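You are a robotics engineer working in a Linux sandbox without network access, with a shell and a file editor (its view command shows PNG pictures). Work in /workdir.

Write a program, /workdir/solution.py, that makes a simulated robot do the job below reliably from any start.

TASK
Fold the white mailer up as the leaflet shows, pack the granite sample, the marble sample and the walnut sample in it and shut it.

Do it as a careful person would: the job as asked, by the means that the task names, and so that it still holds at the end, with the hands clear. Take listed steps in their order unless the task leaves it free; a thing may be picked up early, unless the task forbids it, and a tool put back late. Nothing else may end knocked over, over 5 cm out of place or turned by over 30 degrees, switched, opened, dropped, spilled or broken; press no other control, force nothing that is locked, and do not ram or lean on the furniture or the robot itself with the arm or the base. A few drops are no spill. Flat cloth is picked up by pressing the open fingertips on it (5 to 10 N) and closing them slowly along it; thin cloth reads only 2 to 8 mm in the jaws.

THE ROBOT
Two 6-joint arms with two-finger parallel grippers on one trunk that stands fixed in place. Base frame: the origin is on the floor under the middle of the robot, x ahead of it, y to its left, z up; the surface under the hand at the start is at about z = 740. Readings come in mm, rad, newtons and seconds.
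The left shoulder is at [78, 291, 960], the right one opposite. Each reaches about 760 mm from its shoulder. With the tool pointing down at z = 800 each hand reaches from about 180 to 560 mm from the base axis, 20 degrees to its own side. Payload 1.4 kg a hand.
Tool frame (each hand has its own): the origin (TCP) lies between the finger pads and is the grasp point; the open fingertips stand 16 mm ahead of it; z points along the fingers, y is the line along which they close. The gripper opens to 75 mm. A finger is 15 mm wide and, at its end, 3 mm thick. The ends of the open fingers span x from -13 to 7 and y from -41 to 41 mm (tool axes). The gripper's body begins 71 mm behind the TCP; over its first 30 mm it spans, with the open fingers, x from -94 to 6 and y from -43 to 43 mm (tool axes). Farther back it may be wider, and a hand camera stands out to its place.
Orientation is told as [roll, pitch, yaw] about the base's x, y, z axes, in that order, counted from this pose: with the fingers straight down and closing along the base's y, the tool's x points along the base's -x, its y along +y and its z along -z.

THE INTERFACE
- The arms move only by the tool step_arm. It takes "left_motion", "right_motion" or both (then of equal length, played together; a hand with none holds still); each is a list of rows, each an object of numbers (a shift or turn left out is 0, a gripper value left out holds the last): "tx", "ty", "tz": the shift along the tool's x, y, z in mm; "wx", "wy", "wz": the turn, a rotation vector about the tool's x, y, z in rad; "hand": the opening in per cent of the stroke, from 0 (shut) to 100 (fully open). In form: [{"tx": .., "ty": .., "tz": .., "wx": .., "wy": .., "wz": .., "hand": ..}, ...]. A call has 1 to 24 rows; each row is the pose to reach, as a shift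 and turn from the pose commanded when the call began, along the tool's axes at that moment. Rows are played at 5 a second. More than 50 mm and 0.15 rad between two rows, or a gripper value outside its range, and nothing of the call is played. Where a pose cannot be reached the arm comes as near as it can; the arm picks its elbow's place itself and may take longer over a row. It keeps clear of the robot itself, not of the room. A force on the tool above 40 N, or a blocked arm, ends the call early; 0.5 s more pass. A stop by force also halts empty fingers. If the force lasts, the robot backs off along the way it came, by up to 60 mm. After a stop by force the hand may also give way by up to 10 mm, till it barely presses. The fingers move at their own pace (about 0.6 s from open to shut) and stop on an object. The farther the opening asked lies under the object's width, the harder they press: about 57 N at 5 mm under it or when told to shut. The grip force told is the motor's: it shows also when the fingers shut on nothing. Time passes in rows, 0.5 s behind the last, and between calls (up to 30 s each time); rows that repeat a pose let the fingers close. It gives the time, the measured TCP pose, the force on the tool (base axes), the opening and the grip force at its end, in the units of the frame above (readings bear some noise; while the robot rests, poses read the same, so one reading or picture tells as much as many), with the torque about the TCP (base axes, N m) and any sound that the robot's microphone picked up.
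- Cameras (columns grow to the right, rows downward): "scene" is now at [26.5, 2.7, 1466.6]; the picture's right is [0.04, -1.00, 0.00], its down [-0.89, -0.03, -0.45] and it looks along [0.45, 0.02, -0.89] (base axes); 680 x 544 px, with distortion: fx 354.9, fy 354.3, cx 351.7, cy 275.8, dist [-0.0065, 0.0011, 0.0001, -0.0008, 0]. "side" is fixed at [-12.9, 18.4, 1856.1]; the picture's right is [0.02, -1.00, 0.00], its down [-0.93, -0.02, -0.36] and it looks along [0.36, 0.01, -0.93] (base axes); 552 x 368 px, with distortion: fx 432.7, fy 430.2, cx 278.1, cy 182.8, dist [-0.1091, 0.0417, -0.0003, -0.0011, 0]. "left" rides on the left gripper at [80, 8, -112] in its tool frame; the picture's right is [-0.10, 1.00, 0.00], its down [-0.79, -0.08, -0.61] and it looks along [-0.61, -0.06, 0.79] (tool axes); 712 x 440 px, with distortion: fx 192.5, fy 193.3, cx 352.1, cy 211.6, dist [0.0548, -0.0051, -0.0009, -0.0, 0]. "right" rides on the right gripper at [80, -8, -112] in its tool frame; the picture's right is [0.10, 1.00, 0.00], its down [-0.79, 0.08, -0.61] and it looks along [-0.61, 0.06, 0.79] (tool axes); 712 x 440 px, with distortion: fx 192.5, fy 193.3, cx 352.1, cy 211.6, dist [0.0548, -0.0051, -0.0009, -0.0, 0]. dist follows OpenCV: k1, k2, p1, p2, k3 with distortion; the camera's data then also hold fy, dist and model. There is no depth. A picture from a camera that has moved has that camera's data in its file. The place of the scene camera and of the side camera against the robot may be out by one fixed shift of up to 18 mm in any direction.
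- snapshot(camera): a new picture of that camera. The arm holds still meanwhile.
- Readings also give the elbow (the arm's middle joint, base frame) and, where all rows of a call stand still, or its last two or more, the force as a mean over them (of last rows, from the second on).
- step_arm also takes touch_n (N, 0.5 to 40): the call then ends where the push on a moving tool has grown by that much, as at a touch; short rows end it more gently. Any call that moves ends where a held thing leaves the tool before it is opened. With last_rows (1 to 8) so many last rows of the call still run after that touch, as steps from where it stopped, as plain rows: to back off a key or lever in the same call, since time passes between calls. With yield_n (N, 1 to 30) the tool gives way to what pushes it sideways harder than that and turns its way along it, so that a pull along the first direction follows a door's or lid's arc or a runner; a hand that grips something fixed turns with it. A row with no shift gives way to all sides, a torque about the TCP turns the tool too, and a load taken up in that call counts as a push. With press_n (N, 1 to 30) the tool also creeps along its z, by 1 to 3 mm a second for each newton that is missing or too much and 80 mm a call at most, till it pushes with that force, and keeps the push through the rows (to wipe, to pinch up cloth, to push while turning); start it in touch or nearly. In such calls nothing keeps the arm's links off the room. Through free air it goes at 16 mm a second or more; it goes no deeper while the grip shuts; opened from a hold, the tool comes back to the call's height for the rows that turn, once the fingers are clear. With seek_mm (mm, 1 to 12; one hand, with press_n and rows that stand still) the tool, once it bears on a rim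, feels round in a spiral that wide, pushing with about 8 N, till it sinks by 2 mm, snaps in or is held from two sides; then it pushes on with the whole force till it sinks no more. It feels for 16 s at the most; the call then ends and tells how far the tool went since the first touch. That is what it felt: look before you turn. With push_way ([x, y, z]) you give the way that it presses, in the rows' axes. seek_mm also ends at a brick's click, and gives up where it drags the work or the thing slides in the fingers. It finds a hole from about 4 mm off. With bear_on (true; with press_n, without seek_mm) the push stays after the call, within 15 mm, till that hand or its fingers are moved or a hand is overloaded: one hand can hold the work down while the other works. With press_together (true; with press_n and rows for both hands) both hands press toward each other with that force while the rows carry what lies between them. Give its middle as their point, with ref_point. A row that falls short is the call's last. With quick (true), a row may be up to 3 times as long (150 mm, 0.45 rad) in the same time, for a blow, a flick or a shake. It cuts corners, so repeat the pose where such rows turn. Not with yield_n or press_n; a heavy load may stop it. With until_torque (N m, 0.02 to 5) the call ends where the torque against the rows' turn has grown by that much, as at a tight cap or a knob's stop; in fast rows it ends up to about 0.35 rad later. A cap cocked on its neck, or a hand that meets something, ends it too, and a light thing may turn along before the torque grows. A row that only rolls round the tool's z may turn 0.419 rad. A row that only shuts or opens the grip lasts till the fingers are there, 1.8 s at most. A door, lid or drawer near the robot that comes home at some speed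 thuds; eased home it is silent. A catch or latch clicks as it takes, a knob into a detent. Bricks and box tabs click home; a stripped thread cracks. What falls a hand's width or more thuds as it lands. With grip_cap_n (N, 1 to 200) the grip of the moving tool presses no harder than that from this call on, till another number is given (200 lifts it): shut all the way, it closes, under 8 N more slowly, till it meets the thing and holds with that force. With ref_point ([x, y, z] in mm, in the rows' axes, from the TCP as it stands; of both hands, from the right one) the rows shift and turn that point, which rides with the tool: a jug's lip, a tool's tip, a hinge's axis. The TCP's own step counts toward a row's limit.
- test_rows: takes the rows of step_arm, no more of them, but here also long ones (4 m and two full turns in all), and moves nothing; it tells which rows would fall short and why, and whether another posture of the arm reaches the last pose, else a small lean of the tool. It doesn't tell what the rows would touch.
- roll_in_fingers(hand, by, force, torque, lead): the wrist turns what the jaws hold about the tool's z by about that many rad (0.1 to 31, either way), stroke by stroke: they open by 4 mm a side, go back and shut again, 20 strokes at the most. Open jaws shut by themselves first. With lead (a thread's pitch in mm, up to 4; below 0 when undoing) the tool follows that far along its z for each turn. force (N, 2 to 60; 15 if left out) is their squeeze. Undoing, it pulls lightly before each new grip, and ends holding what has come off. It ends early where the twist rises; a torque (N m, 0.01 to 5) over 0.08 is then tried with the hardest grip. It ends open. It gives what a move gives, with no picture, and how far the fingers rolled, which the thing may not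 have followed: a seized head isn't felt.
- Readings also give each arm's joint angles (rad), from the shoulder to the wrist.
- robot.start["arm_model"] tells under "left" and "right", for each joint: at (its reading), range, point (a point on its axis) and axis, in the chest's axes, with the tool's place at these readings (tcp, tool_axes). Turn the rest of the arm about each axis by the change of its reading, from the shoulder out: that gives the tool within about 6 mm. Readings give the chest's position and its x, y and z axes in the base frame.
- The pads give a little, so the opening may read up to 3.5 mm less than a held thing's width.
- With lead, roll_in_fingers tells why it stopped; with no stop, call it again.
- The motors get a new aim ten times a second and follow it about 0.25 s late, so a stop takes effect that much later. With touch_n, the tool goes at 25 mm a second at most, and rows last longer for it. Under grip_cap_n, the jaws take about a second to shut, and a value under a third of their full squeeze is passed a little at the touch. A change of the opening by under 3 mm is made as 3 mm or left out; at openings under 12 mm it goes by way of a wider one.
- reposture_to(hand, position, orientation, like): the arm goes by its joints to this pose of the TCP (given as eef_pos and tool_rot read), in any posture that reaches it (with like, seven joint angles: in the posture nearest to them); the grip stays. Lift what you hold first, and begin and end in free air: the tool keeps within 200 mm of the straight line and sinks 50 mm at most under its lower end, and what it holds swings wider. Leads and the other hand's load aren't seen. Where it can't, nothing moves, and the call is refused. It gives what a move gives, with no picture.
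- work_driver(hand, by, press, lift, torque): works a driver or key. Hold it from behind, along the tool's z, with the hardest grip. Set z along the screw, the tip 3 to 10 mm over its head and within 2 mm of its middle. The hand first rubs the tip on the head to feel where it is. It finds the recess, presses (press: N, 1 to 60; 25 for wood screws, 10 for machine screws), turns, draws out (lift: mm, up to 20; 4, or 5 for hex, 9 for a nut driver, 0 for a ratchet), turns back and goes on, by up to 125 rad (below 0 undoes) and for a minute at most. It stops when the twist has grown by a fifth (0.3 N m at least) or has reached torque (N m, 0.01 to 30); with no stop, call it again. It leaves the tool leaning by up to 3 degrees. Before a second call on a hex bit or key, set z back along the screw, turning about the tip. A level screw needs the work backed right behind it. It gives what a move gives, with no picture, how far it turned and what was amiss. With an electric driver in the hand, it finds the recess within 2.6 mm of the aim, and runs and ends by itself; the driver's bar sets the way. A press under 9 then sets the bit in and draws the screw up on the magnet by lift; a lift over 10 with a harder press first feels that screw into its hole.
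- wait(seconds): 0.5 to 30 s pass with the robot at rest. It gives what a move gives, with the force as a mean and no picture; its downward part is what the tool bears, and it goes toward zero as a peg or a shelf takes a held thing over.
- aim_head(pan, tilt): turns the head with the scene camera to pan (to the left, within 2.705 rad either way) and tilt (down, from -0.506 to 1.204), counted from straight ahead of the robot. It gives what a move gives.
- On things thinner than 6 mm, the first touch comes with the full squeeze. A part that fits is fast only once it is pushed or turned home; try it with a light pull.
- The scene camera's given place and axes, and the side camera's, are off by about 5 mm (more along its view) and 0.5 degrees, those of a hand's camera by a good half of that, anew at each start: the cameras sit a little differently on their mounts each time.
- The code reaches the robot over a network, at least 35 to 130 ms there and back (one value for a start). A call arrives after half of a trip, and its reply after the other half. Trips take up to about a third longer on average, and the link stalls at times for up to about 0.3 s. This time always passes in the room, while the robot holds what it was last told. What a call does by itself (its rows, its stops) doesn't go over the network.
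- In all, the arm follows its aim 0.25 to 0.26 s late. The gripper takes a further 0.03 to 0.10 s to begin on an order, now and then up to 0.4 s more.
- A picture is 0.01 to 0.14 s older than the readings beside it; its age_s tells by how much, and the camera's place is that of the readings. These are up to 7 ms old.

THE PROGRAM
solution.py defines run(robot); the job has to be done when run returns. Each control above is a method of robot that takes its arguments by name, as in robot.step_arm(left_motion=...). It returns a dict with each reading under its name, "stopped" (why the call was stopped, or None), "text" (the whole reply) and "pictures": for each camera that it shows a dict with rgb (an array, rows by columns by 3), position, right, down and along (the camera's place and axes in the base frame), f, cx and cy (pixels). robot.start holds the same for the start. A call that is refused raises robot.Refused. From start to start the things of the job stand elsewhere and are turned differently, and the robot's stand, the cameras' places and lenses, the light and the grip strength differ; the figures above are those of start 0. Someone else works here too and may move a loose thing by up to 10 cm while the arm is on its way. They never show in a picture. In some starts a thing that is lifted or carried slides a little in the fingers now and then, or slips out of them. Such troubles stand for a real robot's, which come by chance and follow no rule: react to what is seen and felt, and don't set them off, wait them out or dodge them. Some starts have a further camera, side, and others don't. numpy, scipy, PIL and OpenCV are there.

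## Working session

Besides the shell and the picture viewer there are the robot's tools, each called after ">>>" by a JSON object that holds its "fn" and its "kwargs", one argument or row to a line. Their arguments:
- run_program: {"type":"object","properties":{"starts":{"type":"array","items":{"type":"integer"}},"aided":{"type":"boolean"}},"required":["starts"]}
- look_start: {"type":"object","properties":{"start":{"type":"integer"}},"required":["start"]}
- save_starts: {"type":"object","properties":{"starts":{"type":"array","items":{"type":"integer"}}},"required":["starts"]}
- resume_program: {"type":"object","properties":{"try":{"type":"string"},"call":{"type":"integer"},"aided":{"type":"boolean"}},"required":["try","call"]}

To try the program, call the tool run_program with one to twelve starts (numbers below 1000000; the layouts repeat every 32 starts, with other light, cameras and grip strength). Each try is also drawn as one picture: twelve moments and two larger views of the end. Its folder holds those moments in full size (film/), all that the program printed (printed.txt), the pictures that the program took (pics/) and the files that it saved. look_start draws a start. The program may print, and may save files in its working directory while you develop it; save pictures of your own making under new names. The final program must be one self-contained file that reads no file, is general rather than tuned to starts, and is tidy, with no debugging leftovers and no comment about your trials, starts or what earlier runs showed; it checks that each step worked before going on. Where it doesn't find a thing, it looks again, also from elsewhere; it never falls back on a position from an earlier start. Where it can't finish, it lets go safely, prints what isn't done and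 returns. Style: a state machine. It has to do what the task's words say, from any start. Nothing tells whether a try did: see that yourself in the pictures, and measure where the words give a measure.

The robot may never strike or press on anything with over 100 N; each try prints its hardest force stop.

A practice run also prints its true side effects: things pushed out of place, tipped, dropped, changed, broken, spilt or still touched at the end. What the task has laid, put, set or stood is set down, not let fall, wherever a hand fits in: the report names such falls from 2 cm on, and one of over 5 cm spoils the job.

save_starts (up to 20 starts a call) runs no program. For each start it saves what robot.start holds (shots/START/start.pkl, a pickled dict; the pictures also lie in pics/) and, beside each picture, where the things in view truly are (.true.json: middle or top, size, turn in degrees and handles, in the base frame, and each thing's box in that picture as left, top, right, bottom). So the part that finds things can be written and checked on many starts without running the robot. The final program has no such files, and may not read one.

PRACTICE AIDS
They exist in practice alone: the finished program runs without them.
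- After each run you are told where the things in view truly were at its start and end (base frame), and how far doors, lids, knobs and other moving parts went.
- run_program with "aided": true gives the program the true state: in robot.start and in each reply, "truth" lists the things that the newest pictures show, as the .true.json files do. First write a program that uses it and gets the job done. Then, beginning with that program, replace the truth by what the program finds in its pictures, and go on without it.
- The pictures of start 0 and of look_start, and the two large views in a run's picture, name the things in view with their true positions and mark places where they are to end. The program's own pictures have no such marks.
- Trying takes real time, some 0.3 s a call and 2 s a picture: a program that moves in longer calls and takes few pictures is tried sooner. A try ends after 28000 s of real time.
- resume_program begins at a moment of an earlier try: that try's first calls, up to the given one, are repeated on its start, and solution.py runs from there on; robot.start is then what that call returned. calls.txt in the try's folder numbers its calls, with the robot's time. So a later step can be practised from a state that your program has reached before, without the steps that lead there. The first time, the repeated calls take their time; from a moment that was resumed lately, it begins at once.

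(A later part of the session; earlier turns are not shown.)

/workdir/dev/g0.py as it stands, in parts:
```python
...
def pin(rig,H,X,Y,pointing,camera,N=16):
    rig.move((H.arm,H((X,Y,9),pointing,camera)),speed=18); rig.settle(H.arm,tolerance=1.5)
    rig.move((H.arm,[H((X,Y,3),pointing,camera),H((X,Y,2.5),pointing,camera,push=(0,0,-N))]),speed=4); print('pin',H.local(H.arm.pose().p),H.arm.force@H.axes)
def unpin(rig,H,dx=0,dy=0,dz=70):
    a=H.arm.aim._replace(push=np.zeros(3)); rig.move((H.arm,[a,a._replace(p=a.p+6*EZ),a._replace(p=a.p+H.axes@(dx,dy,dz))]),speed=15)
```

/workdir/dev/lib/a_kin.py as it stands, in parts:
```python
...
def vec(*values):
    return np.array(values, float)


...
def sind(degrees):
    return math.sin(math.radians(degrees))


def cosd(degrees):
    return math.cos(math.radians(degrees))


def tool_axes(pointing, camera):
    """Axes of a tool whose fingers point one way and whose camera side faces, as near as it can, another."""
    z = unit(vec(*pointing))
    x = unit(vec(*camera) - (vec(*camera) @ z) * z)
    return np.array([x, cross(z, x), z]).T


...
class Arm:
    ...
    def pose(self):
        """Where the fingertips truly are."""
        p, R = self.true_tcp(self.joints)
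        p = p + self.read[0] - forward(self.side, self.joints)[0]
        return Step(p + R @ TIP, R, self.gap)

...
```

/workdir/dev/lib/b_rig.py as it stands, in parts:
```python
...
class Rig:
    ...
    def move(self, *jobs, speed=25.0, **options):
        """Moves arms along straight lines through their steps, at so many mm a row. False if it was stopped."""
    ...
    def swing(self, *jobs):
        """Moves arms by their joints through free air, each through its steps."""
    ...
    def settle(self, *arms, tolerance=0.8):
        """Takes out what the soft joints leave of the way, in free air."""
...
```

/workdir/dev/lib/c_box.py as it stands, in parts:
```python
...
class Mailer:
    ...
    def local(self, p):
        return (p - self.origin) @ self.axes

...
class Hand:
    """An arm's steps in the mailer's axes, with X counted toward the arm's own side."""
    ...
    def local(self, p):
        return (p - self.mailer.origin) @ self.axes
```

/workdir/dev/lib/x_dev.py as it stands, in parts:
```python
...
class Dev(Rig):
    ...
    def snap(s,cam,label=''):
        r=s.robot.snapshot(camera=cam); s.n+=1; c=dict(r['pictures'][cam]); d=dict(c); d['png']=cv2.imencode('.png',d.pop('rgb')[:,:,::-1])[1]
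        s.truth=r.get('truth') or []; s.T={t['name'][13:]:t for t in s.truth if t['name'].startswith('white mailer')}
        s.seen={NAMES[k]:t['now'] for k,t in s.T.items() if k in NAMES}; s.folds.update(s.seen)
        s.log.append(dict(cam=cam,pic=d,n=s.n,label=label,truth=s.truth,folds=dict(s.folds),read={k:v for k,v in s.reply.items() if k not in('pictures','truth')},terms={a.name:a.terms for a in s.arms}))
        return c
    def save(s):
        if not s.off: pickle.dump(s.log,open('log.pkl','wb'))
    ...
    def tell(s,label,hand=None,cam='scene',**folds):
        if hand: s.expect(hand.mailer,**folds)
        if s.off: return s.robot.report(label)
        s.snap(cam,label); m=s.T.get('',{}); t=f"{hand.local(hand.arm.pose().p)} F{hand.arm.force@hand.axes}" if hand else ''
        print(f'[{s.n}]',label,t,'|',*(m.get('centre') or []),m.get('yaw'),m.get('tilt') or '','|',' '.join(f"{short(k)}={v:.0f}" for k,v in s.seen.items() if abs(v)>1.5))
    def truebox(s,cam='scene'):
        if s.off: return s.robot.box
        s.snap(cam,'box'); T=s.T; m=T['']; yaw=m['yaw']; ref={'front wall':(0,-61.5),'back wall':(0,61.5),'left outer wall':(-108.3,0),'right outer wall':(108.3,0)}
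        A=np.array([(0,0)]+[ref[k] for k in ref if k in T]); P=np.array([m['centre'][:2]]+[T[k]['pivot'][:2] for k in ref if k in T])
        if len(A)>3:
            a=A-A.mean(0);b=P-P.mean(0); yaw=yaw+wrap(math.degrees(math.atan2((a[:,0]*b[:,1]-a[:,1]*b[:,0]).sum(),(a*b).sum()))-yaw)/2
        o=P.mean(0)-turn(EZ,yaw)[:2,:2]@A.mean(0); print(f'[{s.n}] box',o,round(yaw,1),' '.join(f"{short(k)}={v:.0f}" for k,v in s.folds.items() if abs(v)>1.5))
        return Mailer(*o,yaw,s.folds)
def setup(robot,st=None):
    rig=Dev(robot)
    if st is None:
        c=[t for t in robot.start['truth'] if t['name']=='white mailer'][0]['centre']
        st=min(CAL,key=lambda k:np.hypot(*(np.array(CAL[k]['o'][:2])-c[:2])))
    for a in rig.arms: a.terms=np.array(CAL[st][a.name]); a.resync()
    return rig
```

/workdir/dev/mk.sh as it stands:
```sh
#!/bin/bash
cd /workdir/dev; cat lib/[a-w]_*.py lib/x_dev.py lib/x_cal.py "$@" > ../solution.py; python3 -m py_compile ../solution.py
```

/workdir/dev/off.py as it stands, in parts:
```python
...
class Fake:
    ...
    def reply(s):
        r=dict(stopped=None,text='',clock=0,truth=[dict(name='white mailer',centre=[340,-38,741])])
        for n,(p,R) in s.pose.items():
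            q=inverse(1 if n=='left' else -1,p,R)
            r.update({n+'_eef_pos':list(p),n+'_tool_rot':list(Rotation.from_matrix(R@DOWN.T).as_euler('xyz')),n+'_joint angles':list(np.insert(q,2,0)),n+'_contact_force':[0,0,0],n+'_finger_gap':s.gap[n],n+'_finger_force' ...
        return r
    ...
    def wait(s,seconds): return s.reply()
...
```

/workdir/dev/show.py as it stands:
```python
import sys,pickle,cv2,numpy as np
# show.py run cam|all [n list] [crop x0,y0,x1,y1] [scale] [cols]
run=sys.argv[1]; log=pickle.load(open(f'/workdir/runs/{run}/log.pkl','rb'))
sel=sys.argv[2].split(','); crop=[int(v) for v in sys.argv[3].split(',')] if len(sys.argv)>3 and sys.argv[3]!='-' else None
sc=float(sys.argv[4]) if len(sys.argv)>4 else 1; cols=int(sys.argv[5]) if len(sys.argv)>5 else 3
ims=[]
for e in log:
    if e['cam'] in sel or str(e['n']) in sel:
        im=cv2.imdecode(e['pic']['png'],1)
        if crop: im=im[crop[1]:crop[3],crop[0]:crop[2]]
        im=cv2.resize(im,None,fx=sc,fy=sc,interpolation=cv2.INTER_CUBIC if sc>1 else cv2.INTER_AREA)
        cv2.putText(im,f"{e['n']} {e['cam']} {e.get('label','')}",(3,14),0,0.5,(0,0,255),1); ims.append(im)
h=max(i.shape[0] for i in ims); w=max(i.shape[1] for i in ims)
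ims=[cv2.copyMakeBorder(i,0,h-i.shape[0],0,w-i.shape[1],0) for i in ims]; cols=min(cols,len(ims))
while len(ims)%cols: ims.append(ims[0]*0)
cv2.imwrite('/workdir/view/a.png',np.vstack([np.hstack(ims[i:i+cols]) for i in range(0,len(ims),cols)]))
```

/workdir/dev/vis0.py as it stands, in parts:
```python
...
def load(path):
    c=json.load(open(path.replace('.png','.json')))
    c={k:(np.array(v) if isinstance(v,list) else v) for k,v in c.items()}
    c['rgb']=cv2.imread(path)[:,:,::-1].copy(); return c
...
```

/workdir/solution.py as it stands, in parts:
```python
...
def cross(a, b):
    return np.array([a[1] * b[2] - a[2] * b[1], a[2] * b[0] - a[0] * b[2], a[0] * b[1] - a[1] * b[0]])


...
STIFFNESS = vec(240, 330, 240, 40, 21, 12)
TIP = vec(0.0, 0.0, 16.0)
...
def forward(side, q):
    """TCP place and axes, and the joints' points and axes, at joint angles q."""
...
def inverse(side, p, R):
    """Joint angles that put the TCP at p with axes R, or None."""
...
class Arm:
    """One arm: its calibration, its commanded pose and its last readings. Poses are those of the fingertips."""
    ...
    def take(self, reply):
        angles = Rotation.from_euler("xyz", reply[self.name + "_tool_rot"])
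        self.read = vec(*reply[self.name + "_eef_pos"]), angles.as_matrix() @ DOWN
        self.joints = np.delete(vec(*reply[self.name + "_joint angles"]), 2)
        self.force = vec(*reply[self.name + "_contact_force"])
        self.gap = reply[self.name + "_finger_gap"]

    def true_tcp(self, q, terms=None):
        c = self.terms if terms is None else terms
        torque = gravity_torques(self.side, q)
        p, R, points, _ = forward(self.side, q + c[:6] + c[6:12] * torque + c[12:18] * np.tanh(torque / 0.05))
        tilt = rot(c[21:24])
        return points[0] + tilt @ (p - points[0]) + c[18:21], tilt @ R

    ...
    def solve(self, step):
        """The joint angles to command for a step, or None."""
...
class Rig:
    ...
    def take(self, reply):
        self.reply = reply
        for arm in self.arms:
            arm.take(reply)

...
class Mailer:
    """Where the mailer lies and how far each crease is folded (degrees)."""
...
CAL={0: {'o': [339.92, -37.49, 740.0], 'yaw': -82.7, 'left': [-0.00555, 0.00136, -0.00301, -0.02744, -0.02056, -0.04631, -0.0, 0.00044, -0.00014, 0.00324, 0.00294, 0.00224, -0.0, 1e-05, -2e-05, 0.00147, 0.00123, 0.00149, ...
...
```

```bash
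cd /workdir
cat > dev/f6.py <<'EOF'
def front_wall(rig,box):
    W,H=Hand(rig.right,box),Hand(rig.left,box); A=W.arm; C=(1,0,0); X=60; G=28
    t=lambda l,c='right',**k:rig.tell(l,W,c,**k)
    hp,hc=(-.6,-.1,-1),(1,0,0); P=(-.35,.23,-1); R=tool_axes(P,C); off=R[:,1]*np.sign(R[1,1])*G/2
    S=lambda Y,Z,push=(0,0,0):W(vec(X,Y,Z)+off,P,C,G,push)
    def arc(r,a,along,normal,side=0): return S(-61.5-r*cosd(a)-side*sind(a),1.5+r*sind(a)-side*cosd(a),(0,along*cosd(a)+normal*sind(a),normal*cosd(a)-along*sind(a)))
    hold=lambda fy:H((20,30,2.5),hp,hc,push=(0,fy,-22))
    rig.swing((H.arm,H((20,30,60),hp,hc)),(A,S(-131,50)))
    pin(rig,H,20,30,hp,hc,22)
    rig.move((A,S(-131,9)),speed=15); rig.settle(A); print(off)
    rig.move((A,[S(-131,-2),S(-121,-2),S(-118,0),S(-117,1)]),speed=3); t('touch')
    rig.move((A,[arc(62,0,6,0)]),(H.arm,hold(-4)),speed=3); t('push')
    for a,al in((5,7),(12,7),(22,6),(35,4),(45,3)): rig.move((A,arc(62,a,al,2.5)),speed=4); t(str(a),front=a)
    rig.move((A,[arc(55,58,0,3,2),arc(50,75,0,3,2),arc(48,90,0,3,2)]),(H.arm,hold(-2)),speed=6); t('90',front=90)
    rig.move((A,[arc(48,a,0,3,2) for a in(105,120,138)]),speed=6); t('138',front=138)
    rig.wait(5); t('138')
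    rig.move((A,[arc(48,a,0,0,2) for a in(120,100,80)]),speed=12); t('released',front=80)
    rig.move((A,[arc(75,80,0,0,2),arc(100,80,0,0,2)]),speed=12); t('free','scene')
    unpin(rig,H,30,0)
def run(robot):
    rig=setup(robot,0)
    try:
        front_wall(rig,rig.truebox())
    finally: rig.save()
EOF
dev/mk.sh g0.py f6.py; python3 dev/off.py 385 0 -90
```

```text
pin [ 38.2  20.6 -17.7] [0. 0. 0.]
[-0.  13.6  3.1]
touch [[0.42, -0.12, -0.9], [-0.3, 0.16, -0.94]] l.finger~floor
push [[0.42, -0.15, -0.89], [-0.3, 0.22, -0.93]] l.finger~floor
5 [[0.42, -0.15, -0.89], [-0.31, 0.23, -0.92]] l.finger~floor
12 [[0.42, -0.15, -0.89], [-0.3, 0.23, -0.92]] l.finger~floor
22 [[0.42, -0.15, -0.89], [-0.3, 0.22, -0.93]] l.finger~floor
35 [[0.42, -0.15, -0.89], [-0.3, 0.2, -0.93]] l.finger~floor
45 [[0.42, -0.15, -0.89], [-0.3, 0.19, -0.93]] l.finger~floor
90 [[0.42, -0.14, -0.9], [-0.31, 0.19, -0.93]] l.finger~floor
138 [[0.42, -0.14, -0.9], [-0.31, 0.17, -0.94]] hands=13 l.finger~floor
138 [[0.42, -0.14, -0.9], [-0.31, 0.17, -0.94]] l.finger~floor
released [[0.42, -0.14, -0.9], [-0.31, 0.16, -0.94]] hands=12 l.finger~floor
free [[0.42, -0.14, -0.9], [-0.31, 0.16, -0.94]] l.finger~floor
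rows 101
```

```bash
cd /workdir; sed -i 's/X=60; G=28/X=72; G=28/; s/P=(-.35,.23,-1)/P=(-.4,.23,-1)/' dev/f6.py; dev/mk.sh g0.py f6.py; python3 dev/off.py 385 0 -90 | grep hands
```

```text
(no output)
```

>>> {"fn": "resume_program", "kwargs": {
  "try": "019_start0",
  "call": 9,
  "aided": true
}}

```text
start 0: the program ran to its end; ended at 55 s after 34 calls; force stops 0; side effects: none; picture: runs/021_start0/film.png
truly, at the start (base frame, mm): white mailer middle [340.0, -38.0, 741.0], turned -83.0 degrees; granite sample middle [283.0, 331.0, 749.0], turned -8.0 degrees; white mailer inside top [344.0, -37.0, 743.0], turned -83.0 degrees; marble sample middle [475.0, 270.0, 749.0], turned -80.0 degrees; walnut sample middle [514.0, -388.0, 749.0], turned 160.0 degrees; white mailer right front ear middle [266.0, -180.0, 741.0], turned to -0.0 degrees (shut 90.0, open 0.0); white mailer right outer wall middle [358.0, -176.0, 741.0], turned to 0.0 degrees (shut 90.0, open 0.0); white mailer right wall top middle [362.0, -211.0, 741.0], turned to 0.0 degrees (shut 90.0, open 0.0); white mailer front wall middle [248.0, -49.0, 741.0], turned to 0.0 degrees (shut 90.0, open 0.0); white mailer left inner wall middle [313.0, 170.0, 741.0], turned to 0.0 degrees (shut 90.0, open 0.0); white mailer right inner wall middle [366.0, -245.0, 741.0], turned to 0.0 degrees (shut 90.0, open 0.0); white mailer left wall top middle [318.0, 136.0, 741.0], turned to 0.0 degrees (shut 90.0, open 0.0); white mailer left outer wall middle [322.0, 101.0, 741.0], turned to 0.0 degrees (shut 90.0, open 0.0); white mailer right back ear middle [448.0, -157.0, 741.0], turned to 0.0 degrees (shut 90.0, open 0.0); white mailer left front ear middle [232.0, 82.0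, 741.0], turned to -0.0 degrees (shut 90.0, open 0.0); white mailer back wall middle [432.0, -26.0, 741.0], turned to -0.0 degrees (shut 90.0, open 0.0)
truly, at the end (base frame, mm): white mailer middle [382.0, -2.0, 741.0], turned -90.0 degrees; granite sample middle [283.0, 331.0, 749.0], turned -8.0 degrees; white mailer inside top [386.0, -2.0, 743.0], turned -90.0 degrees; marble sample middle [475.0, 270.0, 749.0], turned -80.0 degrees; walnut sample middle [514.0, -388.0, 749.0], turned 160.0 degrees; white mailer back wall middle [475.0, -2.0, 741.0], turned to -0.0 degrees (shut 90.0, open 0.0); white mailer left outer wall middle [382.0, 138.0, 742.0], turned to 0.0 degrees (shut 90.0, open 0.0); white mailer left back ear middle [474.0, 131.0, 742.0], turned to 0.0 degrees (shut 90.0, open 0.0); white mailer right front ear middle [291.0, -134.0, 742.0], turned to 0.0 degrees (shut 90.0, open 0.0); white mailer front wall middle [290.0, -2.0, 742.0], turned to 0.8 degrees (shut 90.0, open 0.0); white mailer left wall top middle [382.0, 173.0, 742.0], turned to 0.1 degrees (shut 90.0, open 0.0); white mailer right outer wall middle [383.0, -142.0, 742.0], turned to 0.0 degrees (shut 90.0, open 0.0); white mailer left front ear middle [290.0, 130.0, 742.0], turned to 0.0 degrees (shut 90.0, open 0.0); white mailer right wall top middle [383.0, -177.0, 742.0], turned to 0.1 degrees (shut 90.0, open 0.0); white mailer left inner wall middle [382.0, 207.0, 742.0], turned to -0.0 degrees (shut 90.0, open 0.0); white mailer lid middle [567.0, -1.0, 741.0], turned to 0.0 degrees (shut 90.0, open 0.0)
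truly, parts that move: white mailer right front ear turns from 90 (shut) to 0 (open) degrees: -0 at the start, -0 to -0 on the way, 0 at the end; white mailer right outer wall turns from 90 (shut) to 0 (open) degrees: 0 at the start, 0 to 0 on the way, 0 at the end; white mailer right wall top turns from 90 (shut) to 0 (open) degrees: 0 at the start, 0 to 0.1 on the way, 0.1 at the end; white mailer front wall turns from 90 (shut) to 0 (open) degrees: 0 at the start, 0 to 0.8 on the way, 0.8 at the end; white mailer left inner wall turns from 90 (shut) to 0 (open) degrees: 0 at the start, 0 to 0 on the way, -0 at the end; white mailer right inner wall turns from 90 (shut) to 0 (open) degrees: 0 at the start, 0 to 0 on the way, -0 at the end; white mailer left wall top turns from 90 (shut) to 0 (open) degrees: 0 at the start, 0 to 0.1 on the way, 0.1 at the end; white mailer left outer wall turns from 90 (shut) to 0 (open) degrees: 0 at the start, 0 to 0 on the way, 0 at the end
[1] box [382.4  -1.5] -89.8 
pin [23.9 27.3  1.3] [ 4.7 -1.3 27.5]
[-0.  13.6  3.1]
[11] touch [  73.9 -115.5    4.8] F[-0.6 -3.4 12.2] | 382.0 -2.0 741.0 -90.0  | 
[13] push [  72.8 -108.     7.1] F[-0.7 -1.4 -1.1] | 382.0 -2.0 741.0 -90.0  | 
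[15] 5 [ 71.5 -95.6  17.2] F[-1.1  0.2 -1.6] | 382.0 -2.0 741.0 -90.0  | 
[17] 12 [ 70.2 -92.8  25.2] F[-1.1 -0.4 -0.9] | 382.0 -2.0 741.0 -90.0  | 
[19] 22 [ 71.2 -91.3  34. ] F[ 0.4 -0.1 -4.1] | 382.0 -2.0 741.0 -90.0  | 
[21] 35 [ 71.3 -88.8  44.5] F[-0.7 -0.9 -4.5] | 382.0 -2.0 741.0 -90.0  | 
[23] 45 [ 71.9 -83.7  52.3] F[-0.2 -0.8 -1.7] | 382.0 -2.0 741.0 -90.0  | 
[25] 90 [ 71.9 -42.6  56.9] F[ 1.9 -4.1  0.4] | 382.0 -2.0 741.0 -90.0  | 
[27] 138 [ 75.4 -12.   39.9] F[ 1.5 -2.6  0.8] | 382.0 -2.0 741.0 -90.0  | 
[29] 138 [ 75.3 -11.8  39.9] F[ 1.1 -1.8  0. ] | 382.0 -2.0 741.0 -90.0  | 
[31] released [ 72.2 -58.2  52.8] F[-3.   2.7 -1. ] | 382.0 -2.0 741.0 -90.0  | 
[33] free [ 72.9 -68.1 103.8] F[ 0.2  0.4 -1.3] | 382.0 -2.0 741.0 -90.0  |
```

```bash
cd /workdir; python3 - <<'EOF'
s=open('dev/f6.py').read()
a=s.index("    rig.move((A,[S(-131,-2)"); b=s.index("    for a,al in((5")
s=s[:a]+"""    rig.move((A,[S(-130,2),S(-130,2,(0,0,-5))]),speed=3); t('touch'); z=2 if rig.off else W.local(A.pose().p)[2]-off[2]
    rig.move((A,[S(-130,z,(0,5,-5)),S(-124,z,(0,9,-5)),S(-124,z,(0,9,-3))]),(H.arm,hold(-4)),speed=3); t('push')
    rig.move((A,[S(-124,z,(0,8,0))]),speed=3); t('unload')
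"""+s[b:]
open('dev/f6.py','w').write(s)
EOF
dev/mk.sh g0.py f6.py
```

```text
(no output)
```

>>> {"fn": "resume_program", "kwargs": {
  "try": "019_start0",
  "call": 9,
  "aided": true
}}

```text
start 0: the program ran to its end; ended at 55 s after 36 calls; force stops 0; side effects: none; picture: runs/022_start0/film.png
truly, at the start (base frame, mm): white mailer middle [340.0, -38.0, 741.0], turned -83.0 degrees; granite sample middle [283.0, 331.0, 749.0], turned -8.0 degrees; white mailer inside top [344.0, -37.0, 743.0], turned -83.0 degrees; marble sample middle [475.0, 270.0, 749.0], turned -80.0 degrees; walnut sample middle [514.0, -388.0, 749.0], turned 160.0 degrees; white mailer right front ear middle [266.0, -180.0, 741.0], turned to -0.0 degrees (shut 90.0, open 0.0); white mailer right outer wall middle [358.0, -176.0, 741.0], turned to 0.0 degrees (shut 90.0, open 0.0); white mailer right wall top middle [362.0, -211.0, 741.0], turned to 0.0 degrees (shut 90.0, open 0.0); white mailer front wall middle [248.0, -49.0, 741.0], turned to 0.0 degrees (shut 90.0, open 0.0); white mailer left inner wall middle [313.0, 170.0, 741.0], turned to 0.0 degrees (shut 90.0, open 0.0); white mailer right inner wall middle [366.0, -245.0, 741.0], turned to 0.0 degrees (shut 90.0, open 0.0); white mailer left wall top middle [318.0, 136.0, 741.0], turned to 0.0 degrees (shut 90.0, open 0.0); white mailer left outer wall middle [322.0, 101.0, 741.0], turned to 0.0 degrees (shut 90.0, open 0.0); white mailer right back ear middle [448.0, -157.0, 741.0], turned to 0.0 degrees (shut 90.0, open 0.0); white mailer left front ear middle [232.0, 82.0, 741.0], turned to -0.0 degrees (shut 90.0, open 0.0); white mailer back wall middle [432.0, -26.0, 741.0], turned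 to -0.0 degrees (shut 90.0, open 0.0)
truly, at the end (base frame, mm): white mailer middle [382.0, -2.0, 741.0], turned -90.0 degrees; granite sample middle [283.0, 331.0, 749.0], turned -8.0 degrees; white mailer inside top [386.0, -2.0, 743.0], turned -90.0 degrees; marble sample middle [475.0, 270.0, 749.0], turned -80.0 degrees; walnut sample middle [514.0, -388.0, 749.0], turned 160.0 degrees; white mailer back wall middle [476.0, -2.0, 742.0], turned to 0.0 degrees (shut 90.0, open 0.0); white mailer left outer wall middle [382.0, 138.0, 742.0], turned to 0.0 degrees (shut 90.0, open 0.0); white mailer left back ear middle [474.0, 131.0, 742.0], turned to 0.0 degrees (shut 90.0, open 0.0); white mailer right front ear middle [291.0, -134.0, 742.0], turned to 0.0 degrees (shut 90.0, open 0.0); white mailer front wall middle [290.0, -2.0, 742.0], turned to 0.9 degrees (shut 90.0, open 0.0); white mailer left wall top middle [382.0, 173.0, 742.0], turned to 0.1 degrees (shut 90.0, open 0.0); white mailer right outer wall middle [383.0, -142.0, 741.0], turned to -0.0 degrees (shut 90.0, open 0.0); white mailer left front ear middle [290.0, 130.0, 742.0], turned to 0.0 degrees (shut 90.0, open 0.0); white mailer right wall top middle [383.0, -177.0, 742.0], turned to 0.1 degrees (shut 90.0, open 0.0); white mailer left inner wall middle [382.0, 207.0, 742.0], turned to -0.0 degrees (shut 90.0, open 0.0); white mailer lid middle [567.0, -1.0, 742.0], turned to -0.0 degrees (shut 90.0, open 0.0)
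truly, parts that move: white mailer right front ear turns from 90 (shut) to 0 (open) degrees: -0 at the start, -0 to -0 on the way, 0 at the end; white mailer right outer wall turns from 90 (shut) to 0 (open) degrees: 0 at the start, 0 to 0 on the way, -0 at the end; white mailer right wall top turns from 90 (shut) to 0 (open) degrees: 0 at the start, 0 to 0.1 on the way, 0.1 at the end; white mailer front wall turns from 90 (shut) to 0 (open) degrees: 0 at the start, 0 to 0.9 on the way, 0.9 at the end; white mailer left inner wall turns from 90 (shut) to 0 (open) degrees: 0 at the start, 0 to 0 on the way, -0 at the end; white mailer right inner wall turns from 90 (shut) to 0 (open) degrees: 0 at the start, 0 to 0 on the way, -0 at the end; white mailer left wall top turns from 90 (shut) to 0 (open) degrees: 0 at the start, 0 to 0.1 on the way, 0.1 at the end; white mailer left outer wall turns from 90 (shut) to 0 (open) degrees: 0 at the start, 0 to 0 on the way, 0 at the end
[1] box [382.4  -1.5] -89.8 
pin [23.1 26.1  0.7] [ 3.6 -1.  27.2]
[-0.  13.6  3.1]
[11] touch [  72.5 -118.5    5.5] F[ 1.9 -1.9  9.9] | 382.0 -2.0 741.0 -90.0  | 
[13] push [  73.7 -107.6    7.4] F[-3.  -1.5 -2. ] | 382.0 -2.0 741.0 -90.0  | 
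[15] unload [  73.5 -107.9    7.6] F[ 2.  -3.9  1.8] | 382.0 -2.0 741.0 -90.0  | 
[17] 5 [  71.8 -100.    15.1] F[-0.4 -0.2 -2.1] | 382.0 -2.0 741.0 -90.0  | 
[19] 12 [ 69.5 -92.6  24.1] F[-0.6  0.3 -3. ] | 382.0 -2.0 741.0 -90.0  | 
[21] 22 [ 69.8 -91.6  33.9] F[-0.6 -0.2 -2.3] | 382.0 -2.0 741.0 -90.0  | 
[23] 35 [ 71.2 -88.8  44.7] F[-0.7 -0.2 -2.1] | 382.0 -2.0 741.0 -90.0  | 
[25] 45 [ 71.5 -84.   52.1] F[-0.8 -0.2 -1.8] | 382.0 -2.0 741.0 -90.0  | 
[27] 90 [ 72.4 -44.2  56. ] F[ 1.3 -2.4  1.1] | 382.0 -2.0 741.0 -90.0  | 
[29] 138 [ 74.2 -11.7  39.7] F[ 1.5 -2.6  1.5] | 382.0 -2.0 741.0 -90.0  | 
[31] 138 [ 73.8 -11.1  39.2] F[ 1.9 -2.   1.1] | 382.0 -2.0 741.0 -90.0  | 
[33] released [ 72.6 -58.9  52.4] F[-0.9  3.  -0.8] | 382.0 -2.0 741.0 -90.0  | 
[35] free [ 72.2 -67.5 103.3] F[-0.5  0.5 -1.6] | 382.0 -2.0 741.0 -90.0  |
```

```bash
cd /workdir; sed -i "s/terms={a.name:a.terms for a in s.arms}))/terms={a.name:a.terms for a in s.arms},command={a.name:a.command for a in s.arms}))/" dev/lib/x_dev.py; python3 dev/show.py 022_start0 11,13,17 200,150,520,400 1.6 3; cat dev/stiff.py | head -40; sed -n 18,26p runs/022_start0/calls.txt; ls runs/022_start0 runs/022_start0/film | head -30
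```

```text
exec(open('/workdir/dev/lib/a_kin.py').read())
import pickle,glob
np.set_printoptions(precision=2,suppress=True,linewidth=170)
D=pickle.load(open(sorted(glob.glob('/workdir/runs/*/stiff.pkl'))[-1],'rb'))
DQ=[];TAU=[]
for d in D[:46]:
    n,cmd,q,F,M,read=d[1]
    qc=inverse(-1,*cmd); qr=inverse(-1,*read); p,R,pts,ax=forward(-1,q)
    J=np.vstack([np.cross(ax,p-pts).T/1000,ax.T]); tau=J.T@np.r_[F,M]
    DQ.append(qr-qc);TAU.append(tau)
DQ=np.array(DQ);TAU=np.array(TAU)
for j in range(6):
    A=np.c_[DQ[:,j],np.ones(len(DQ))]; k=np.linalg.lstsq(A,TAU[:,j],rcond=None)[0]
    print(j,k,(TAU[:,j]-A@k).std().round(3),TAU[:,j].std().round(3))
for j in range(6):
    A=np.c_[TAU[:,j],np.ones(len(DQ))]; k=np.linalg.lstsq(A,DQ[:,j],rcond=None)[0]; print(j,1/k[0])
for d in D[:46:1][18:46]:
    n,cmd,q,F,M,read=d[1]; print((read[0]+read[1]@TIP-cmd[0]-cmd[1]@TIP),F,M)
18 27.9 s step_arm
19 29.3 s step_arm
20 29.3 s snapshot
21 30.7 s step_arm
22 30.8 s snapshot
23 31.6 s step_arm
24 31.6 s snapshot
25 32.6 s step_arm
26 32.7 s snapshot
runs/022_start0:
calls.txt
film
film.png
log.pkl
pics
printed.txt
solution.py

runs/022_start0/film:
00_14s.png
01_16s.png
02_16s.png
03_22s.png
04_27s.png
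05_33s.png
06_33s.png
07_38s.png
08_48s.png
09_52s.png
10_52s.png
11_55s.png
```

View /workdir/view/a.png

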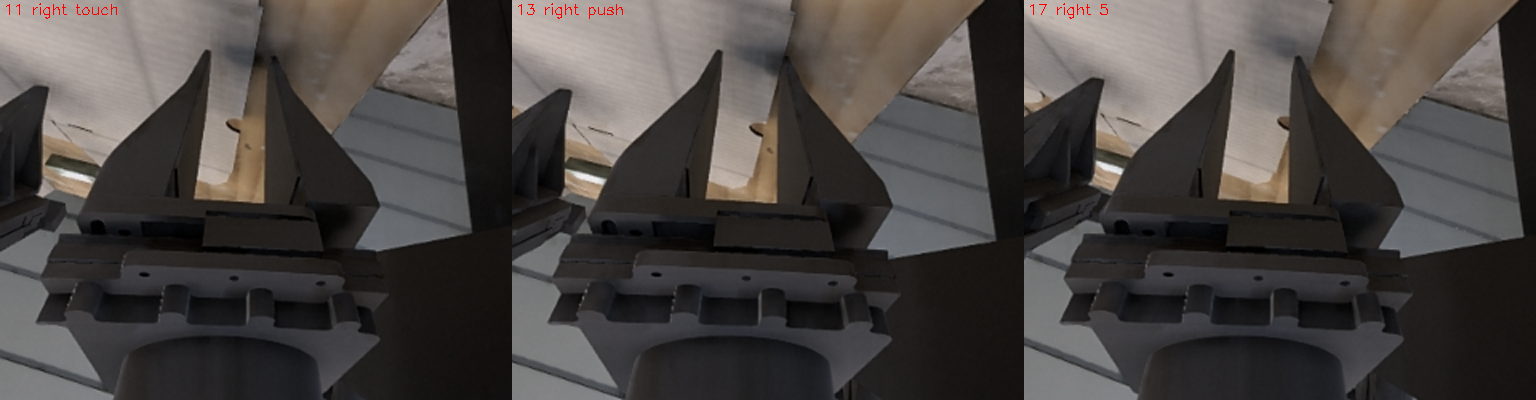

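```bash
cd /workdir; cat > /tmp/s.py <<'EOF'
exec(open('/workdir/solution.py').read())
np.set_printoptions(precision=2,suppress=True,linewidth=170)
log=pickle.load(open('/workdir/runs/022_start0/log.pkl','rb'))
box=Mailer(382.4,-1.5,-89.8); A=Arm('right'); A.terms=np.array(CAL[0]['right']); W=Hand(A,box); C=(1,0,0); X=72; G=28
P=(-.4,.23,-1); R=tool_axes(P,C); off=R[:,1]*np.sign(R[1,1])*G/2
S=lambda Y,Z,push=(0,0,0):W(vec(X,Y,Z)+off,P,C,G,push)
def arc(r,a,along,normal,side=0): return S(-61.5-r*cosd(a)-side*sind(a),1.5+r*sind(a)-side*cosd(a),(0,along*cosd(a)+normal*sind(a),normal*cosd(a)-along*sind(a)))
for lab,st in (('touch',S(-130,2,(0,0,-5))),('push',S(-124,2.4,(0,9,-3))),('unload',S(-124,2.4,(0,8,0))),('5',arc(62,5,7,2.5)),('12',arc(62,12,7,2.5))):
    e=[e for e in log if e['label']==lab][0]; r=e['read']; A.take(r); qc=A.solve(st); q=A.joints; q=inverse(-1,*A.read)
    p,Rr,pts,ax=forward(-1,q); J=np.vstack([np.cross(ax,p-pts).T/1000,ax.T]); tau=J.T@np.r_[A.force,r['right_ft_torque']]
    print(lab,'dq mrad',(q-qc)*1000,'K dq',(q-qc)*STIFFNESS,'tau',tau); pc,Rc=A.true_tcp(qc); print('   free tip',W.local(pc+Rc@TIP)-off,'is',W.local(A.pose().p)-off)
Jt=np.cross(ax,p+Rr@TIP-pts).T/1000; print(box.axes.T@(Jt/STIFFNESS)@Jt.T@box.axes*1000); print(box.axes.T@Jt)
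EOF
python3 /tmp/s.py
```

```text
touch dq mrad [ 6.27 -9.1  -1.11 -3.49  4.95  2.48] K dq [ 1.5  -3.   -0.27 -0.14  0.1   0.03] tau [ 0.04 -2.11 -0.59  0.13  0.03  0.02]
   free tip [  75.58 -133.51   -0.77] is [  72.33 -132.22    2.39]
push dq mrad [  8.68  -2.48   1.94  46.04 -38.42  29.57] K dq [ 2.08 -0.82  0.47  1.84 -0.81  0.35] tau [ 0.9   0.44 -0.04 -0.05 -0.6   0.18]
   free tip [  71.92 -105.4     8.73] is [  73.61 -121.35    4.22]
unload dq mrad [ 10.59  -0.19   0.68  52.04 -30.04  26.87] K dq [ 2.54 -0.06  0.16  2.08 -0.63  0.32] tau [ 0.41  0.37  1.55  0.92 -0.33  0.21]
   free tip [  70.06 -105.57    9.62] is [  73.41 -121.66    4.42]
5 dq mrad [ 7.11 -0.98 -0.9  32.09 -7.87 19.87] K dq [ 1.71 -0.32 -0.22  1.28 -0.17  0.24] tau [ 0.1   0.6   0.39  0.12 -0.15  0.08]
   free tip [  69.   -105.39   14.55] is [  71.63 -113.71   11.93]
12 dq mrad [ 3.37  1.08  0.32  1.98 -0.52  8.11] K dq [ 0.81  0.36  0.08  0.08 -0.01  0.1 ] tau [ 0.07  0.73  0.33  0.02 -0.12  0.03]
   free tip [  69.69 -104.56   21.69] is [  69.43 -106.31   20.96]
[[ 2.4  -0.24 -0.69]
 [-0.24  2.33  0.89]
 [-0.69  0.89  0.66]]
[[-0.23  0.15  0.33  0.18  0.13  0.  ]
 [-0.22 -0.14 -0.31 -0.17  0.13 -0.04]
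 [ 0.   -0.3  -0.22 -0.08  0.02 -0.01]]
```

```bash
cd /workdir; python3 dev/stiff.py | head -12; ls runs/*/stiff.pkl; cat dev/old/e8.py | head -40; python3 - <<'EOF'
import pickle
log=pickle.load(open('/workdir/runs/022_start0/log.pkl','rb'))
for e in log:
    if e['label'] in('push','5'): print(e['read']['text'])
EOF
```

```text
0 [222.94   0.02] 0.548 1.101
1 [324.17   0.5 ] 1.211 2.612
2 [179.54  -0.55] 0.97 1.266
3 [30.95  0.04] 0.548 0.741
4 [17.22 -0.  ] 0.218 0.312
5 [10.28 -0.02] 0.077 0.102
0 296.3133391635885
1 412.9969491921579
2 435.45261729025043
3 68.23782728908665
4 33.61309538542075
5 23.929613622284368
runs/013_start0/stiff.pkl
runs/014_start0/stiff.pkl
def run(robot):
    rig,L,R,B=setup(robot,0); data=[]
    def rec():
        data.append([(a.name,a.command,a.joints,a.force,rig.last[a.name+'_ft_torque'],a.read) for a in rig.arms])
    try:
        G=Frame([0,0,740],-90)
        rig.move((L,(vec(300,330,950),DOWN,0)),(R,(vec(330,-200,900),DOWN,0)))
        for z,x in (([0,0,-1],[0,-1,0]),([-.8,.3,-1],[0,-1,0]),([-.3,.6,-1],[1,-.5,0])):
          for p in (vec(480,-270,740),vec(350,-320,740)):
            T=G.tool(z,x=x)
            rig.move((R,[(R.aim[0]*[1,1,0]+[0,0,780],R.aim[1]),(p+[0,0,40],T),(p+[0,0,8],T)])); rec()
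            for d in ((0,0,-3),(0,0,-7),(8,0,-7),(-8,0,-7),(0,8,-7),(0,-8,-7),(0,0,0),(0,0,10)):
                rig.move((R,(p+d,T)),speed=4); rec()
    finally: pickle.dump(data,open('stiff.pkl','wb'))
clock: 30.7
left_eef_pos: [406.1, 32.4, 752.7]
left_tool_rot: [-0.176, -0.489, -1.44]
left_contact_force: [2.7, 4.5, 27.0]
left_ft_torque: [-0.15, -0.29, -0.04]
left_finger_gap: 0.0
left_finger_force: 41.6
left_joint angles: [0.548, 0.834, 0.0, 1.597, 0.536, 1.082, -0.892]
left_elbow: [244.2, 187.8, 1137.1]
right_eef_pos: [275.1, -85.4, 758.0]
right_tool_rot: [-0.211, -0.323, 1.696]
right_contact_force: [-1.5, 3.0, -2.0]
right_ft_torque: [-0.04, 0.13, -0.07]
right_finger_gap: 28.4
right_finger_force: 2.3
right_joint angles: [0.834, 0.346, 0.0, 2.475, -0.049, 1.471, -0.81]
right_elbow: [133.1, -219.1, 1208.1]
left joints allow a turn about the tool's z of: [1.047, -2.967]
right joints allow a turn about the tool's z of: [1.396, -1.222]
chest position: [-0.2, 0.1, 959.9]
chest axes: [[1.0, 0.0, 0.0004], [0.0, 1.0, -0.0001], [-0.0004, 0.0001, 1.0]]
head pan, tilt: [0.038, 1.103]
clock: 32.6
left_eef_pos: [406.0, 32.4, 752.7]
left_tool_rot: [-0.176, -0.487, -1.44]
left_contact_force: [2.5, 4.8, 26.8]
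left_ft_torque: [-0.12, -0.32, -0.05]
left_finger_gap: 0.0
left_finger_force: 40.8
left_joint angles: [0.548, 0.834, 0.0, 1.599, 0.536, 1.082, -0.892]
left_elbow: [244.2, 187.8, 1137.1]
right_eef_pos: [282.5, -83.4, 765.3]
right_tool_rot: [-0.243, -0.321, 1.705]
right_contact_force: [-0.2, 0.4, -2.1]
right_ft_torque: [0.02, 0.06, -0.03]
right_finger_gap: 28.0
right_finger_force: 0.0
right_joint angles: [0.833, 0.325, 0.0, 2.464, -0.04, 1.491, -0.817]
right_elbow: [129.9, -222.9, 1210.0]
right joints allow a turn about the tool's z of: [1.396, -1.222]
chest position: [-0.1, 0.1, 959.9]
chest axes: [[1.0, 0.0, 0.0004], [0.0, 1.0, -0.0001], [-0.0004, 0.0001, 1.0]]
head pan, tilt: [0.038, 1.103]
```

```bash
cd /workdir; sed -i 's/^STIFFNESS = .*/STIFFNESS = vec(230, 325, 210, 33, 18, 10)/' dev/lib/a_kin.py; python3 - <<'EOF'
s=open('dev/f6.py').read()
a=s.index("    rig.move((A,[S(-130,2)"); b=s.index("    for a,al in((5")
s=s[:a]+"""    rig.move((A,[S(-130,2),S(-130,2,(0,0,-7))]),speed=3); t('touch'); z=2 if rig.off else W.local(A.pose().p)[2]-off[2]
    rig.move((A,[S(-130,z,(0,4,-9)),S(-123,z,(0,8,-10))]),(H.arm,hold(-4)),speed=3); t('push')
    for N in(7,4,0): rig.move((A,[S(-123,z,(0,8,-N))]),speed=3); t('unload')
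"""+s[b:]
open('dev/f6.py','w').write(s)
EOF
dev/mk.sh g0.py f6.py
```

```text
(no output)
```

>>> {"fn": "resume_program", "kwargs": {
  "try": "019_start0",
  "call": 9,
  "aided": true
}}

```text
start 0: the program ran to its end; ended at 57 s after 40 calls; force stops 0; side effects: none; picture: runs/023_start0/film.png
truly, at the start (base frame, mm): white mailer middle [340.0, -38.0, 741.0], turned -83.0 degrees; granite sample middle [283.0, 331.0, 749.0], turned -8.0 degrees; white mailer inside top [344.0, -37.0, 743.0], turned -83.0 degrees; marble sample middle [475.0, 270.0, 749.0], turned -80.0 degrees; walnut sample middle [514.0, -388.0, 749.0], turned 160.0 degrees; white mailer right front ear middle [266.0, -180.0, 741.0], turned to -0.0 degrees (shut 90.0, open 0.0); white mailer right outer wall middle [358.0, -176.0, 741.0], turned to 0.0 degrees (shut 90.0, open 0.0); white mailer right wall top middle [362.0, -211.0, 741.0], turned to 0.0 degrees (shut 90.0, open 0.0); white mailer front wall middle [248.0, -49.0, 741.0], turned to 0.0 degrees (shut 90.0, open 0.0); white mailer left inner wall middle [313.0, 170.0, 741.0], turned to 0.0 degrees (shut 90.0, open 0.0); white mailer right inner wall middle [366.0, -245.0, 741.0], turned to 0.0 degrees (shut 90.0, open 0.0); white mailer left wall top middle [318.0, 136.0, 741.0], turned to 0.0 degrees (shut 90.0, open 0.0); white mailer left outer wall middle [322.0, 101.0, 741.0], turned to 0.0 degrees (shut 90.0, open 0.0); white mailer right back ear middle [448.0, -157.0, 741.0], turned to 0.0 degrees (shut 90.0, open 0.0); white mailer left front ear middle [232.0, 82.0, 741.0], turned to -0.0 degrees (shut 90.0, open 0.0); white mailer back wall middle [432.0, -26.0, 741.0], turned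 to -0.0 degrees (shut 90.0, open 0.0)
truly, at the end (base frame, mm): white mailer middle [382.0, -2.0, 742.0], turned -90.0 degrees; granite sample middle [283.0, 331.0, 749.0], turned -8.0 degrees; white mailer inside top [386.0, -2.0, 743.0], turned -90.0 degrees; marble sample middle [475.0, 270.0, 749.0], turned -80.0 degrees; walnut sample middle [514.0, -388.0, 749.0], turned 160.0 degrees; white mailer back wall middle [475.0, -2.0, 742.0], turned to -0.0 degrees (shut 90.0, open 0.0); white mailer left outer wall middle [382.0, 138.0, 742.0], turned to 0.0 degrees (shut 90.0, open 0.0); white mailer left back ear middle [474.0, 131.0, 742.0], turned to 0.0 degrees (shut 90.0, open 0.0); white mailer right front ear middle [291.0, -135.0, 742.0], turned to 0.0 degrees (shut 90.0, open 0.0); white mailer front wall middle [290.0, -2.0, 742.0], turned to 0.8 degrees (shut 90.0, open 0.0); white mailer left wall top middle [382.0, 173.0, 742.0], turned to 0.1 degrees (shut 90.0, open 0.0); white mailer right outer wall middle [383.0, -142.0, 742.0], turned to 0.0 degrees (shut 90.0, open 0.0); white mailer left front ear middle [290.0, 130.0, 742.0], turned to 0.0 degrees (shut 90.0, open 0.0); white mailer right wall top middle [383.0, -177.0, 742.0], turned to 0.1 degrees (shut 90.0, open 0.0); white mailer left inner wall middle [382.0, 207.0, 742.0], turned to -0.0 degrees (shut 90.0, open 0.0); white mailer lid middle [567.0, -2.0, 741.0], turned to 0.0 degrees (shut 90.0, open 0.0)
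truly, parts that move: white mailer right front ear turns from 90 (shut) to 0 (open) degrees: -0 at the start, -0 to -0 on the way, 0 at the end; white mailer right outer wall turns from 90 (shut) to 0 (open) degrees: 0 at the start, 0 to 0 on the way, 0 at the end; white mailer right wall top turns from 90 (shut) to 0 (open) degrees: 0 at the start, 0 to 0.1 on the way, 0.1 at the end; white mailer front wall turns from 90 (shut) to 0 (open) degrees: 0 at the start, 0 to 4.2 on the way, 0.8 at the end; white mailer left inner wall turns from 90 (shut) to 0 (open) degrees: 0 at the start, 0 to 0 on the way, -0 at the end; white mailer right inner wall turns from 90 (shut) to 0 (open) degrees: 0 at the start, 0 to 0 on the way, -0 at the end; white mailer left wall top turns from 90 (shut) to 0 (open) degrees: 0 at the start, 0 to 0.1 on the way, 0.1 at the end; white mailer left outer wall turns from 90 (shut) to 0 (open) degrees: 0 at the start, 0 to 0 on the way, 0 at the end
[1] box [382.4  -1.5] -89.8 
pin [24.6 26.7  0.5] [ 3.4 -0.9 27.6]
[-0.  13.6  3.1]
[11] touch [  74.1 -118.3    5.2] F[ 0.4  0.1 11.1] | 382.0 -2.0 741.0 -90.0  | 
[13] push [  77.5 -108.     5.8] F[-0.1 -5.2  8.4] | 382.0 -2.0 741.0 -90.0  | 
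[15] unload [  77.  -108.1    5.9] F[ 2.4 -5.7  7.5] | 382.0 -2.0 741.0 -90.0  | 
[17] unload [  76.7 -107.6    6.9] F[-1.7 -2.8 -1.8] | 382.0 -2.0 741.0 -90.0  | 
[19] unload [  76.4 -107.1    7.6] F[-3.3 -1.6 -3. ] | 382.0 -2.0 741.0 -90.0  | 
[21] 5 [  75.9 -107.5   12.3] F[-0.2 -3.6 -3.1] | 382.0 -2.0 741.0 -90.0  | front=4
[23] 12 [ 68.6 -89.9  26.6] F[-0.5 -0.7 -3.2] | 382.0 -2.0 741.0 -90.0  | 
[25] 22 [ 70.5 -88.7  36.5] F[-3.3  1.9 -2.6] | 382.0 -2.0 741.0 -90.0  | 
[27] 35 [ 71.5 -86.3  46.7] F[-0.3 -0.4 -1.5] | 382.0 -2.0 741.0 -90.0  | 
[29] 45 [ 71.  -81.7  52.8] F[ 0.7 -1.1  0.3] | 382.0 -2.0 741.0 -90.0  | 
[31] 90 [ 72.2 -42.4  57.3] F[ 1.3 -2.1  0.2] | 382.0 -2.0 741.0 -90.0  | 
[33] 138 [ 74.8 -10.2  41.5] F[ 1.8 -3.2  1.2] | 382.0 -2.0 741.0 -90.0  | 
[35] 138 [ 74.8 -10.   41.6] F[-0.3 -1.1  0.4] | 382.0 -2.0 741.0 -90.0  | 
[37] released [ 72.9 -59.4  51.8] F[-1.1  3.2 -1.1] | 382.0 -2.0 741.0 -90.0  | 
[39] free [ 72.2 -67.4 104.1] F[-1.7  3.9 -1.2] | 382.0 -2.0 741.0 -90.0  |
```

```bash
cd /workdir; cat > dev/f7.py <<'EOF'
def run(robot):
    rig=setup(robot,0); box=rig.truebox()
    W,H=Hand(rig.right,box),Hand(rig.left,box); A=W.arm; C=(1,0,0); X=50; G=28
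    def t(l):
        rig.wait(2); rig.snap('right',l); q=inverse(-1,*A.read); qc=inverse(-1,*A.command); p,_,pts,ax=forward(-1,q)
        tau=np.cross(ax,p-pts)@A.force/1000+ax@rig.reply['right_ft_torque']
        print(l,W.local(A.pose().p)-off,'F',A.force@W.axes,'dq',((q-qc)*1000).round().astype(int),'tau',np.array2string(tau,precision=2),rig.seen.get('front'),rig.T.get('',{}).get('centre'))
    hp,hc=(-.6,-.1,-1),(1,0,0); P=(0,.18,-1); R=tool_axes(P,C); off=R[:,1]*np.sign(R[1,1])*G/2
    S=lambda Y,Z,push=(0,0,0):W(vec(X,Y,Z)+off,P,C,G,push)
    hold=lambda fy:H((10,45,4),hp,hc,push=(0,fy,-24))
    try:
        rig.swing((H.arm,H((10,45,60),hp,hc)),(A,S(-131,50)))
        pin(rig,H,10,45,hp,hc,20)
        rig.move((A,S(-131,9)),speed=15); rig.settle(A); t('free')
        rig.move((A,[S(-130,0),S(-130,0,(0,0,-7))]),speed=3); t('touch'); z=W.local(A.pose().p)[2]-off[2]
        for F in(8,13):
            rig.move((A,[S(-123,z,(0,F,-4-F*.8))]),(H.arm,hold(-F*.6)),speed=3); t('push%d'%F)
        for N in(10,7,4,2,0,-2,-4): rig.move((A,[S(-123,z,(0,F,-N))]),speed=3); t('N%d'%N)
        for h in(2,4,6,9,12,16,20,25): rig.move((A,[S(-123,z+h,(0,F,4))]),speed=3); t('h%d'%h)
    finally: rig.save()
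EOF
dev/mk.sh g0.py f7.py
```

```text
(no output)
```

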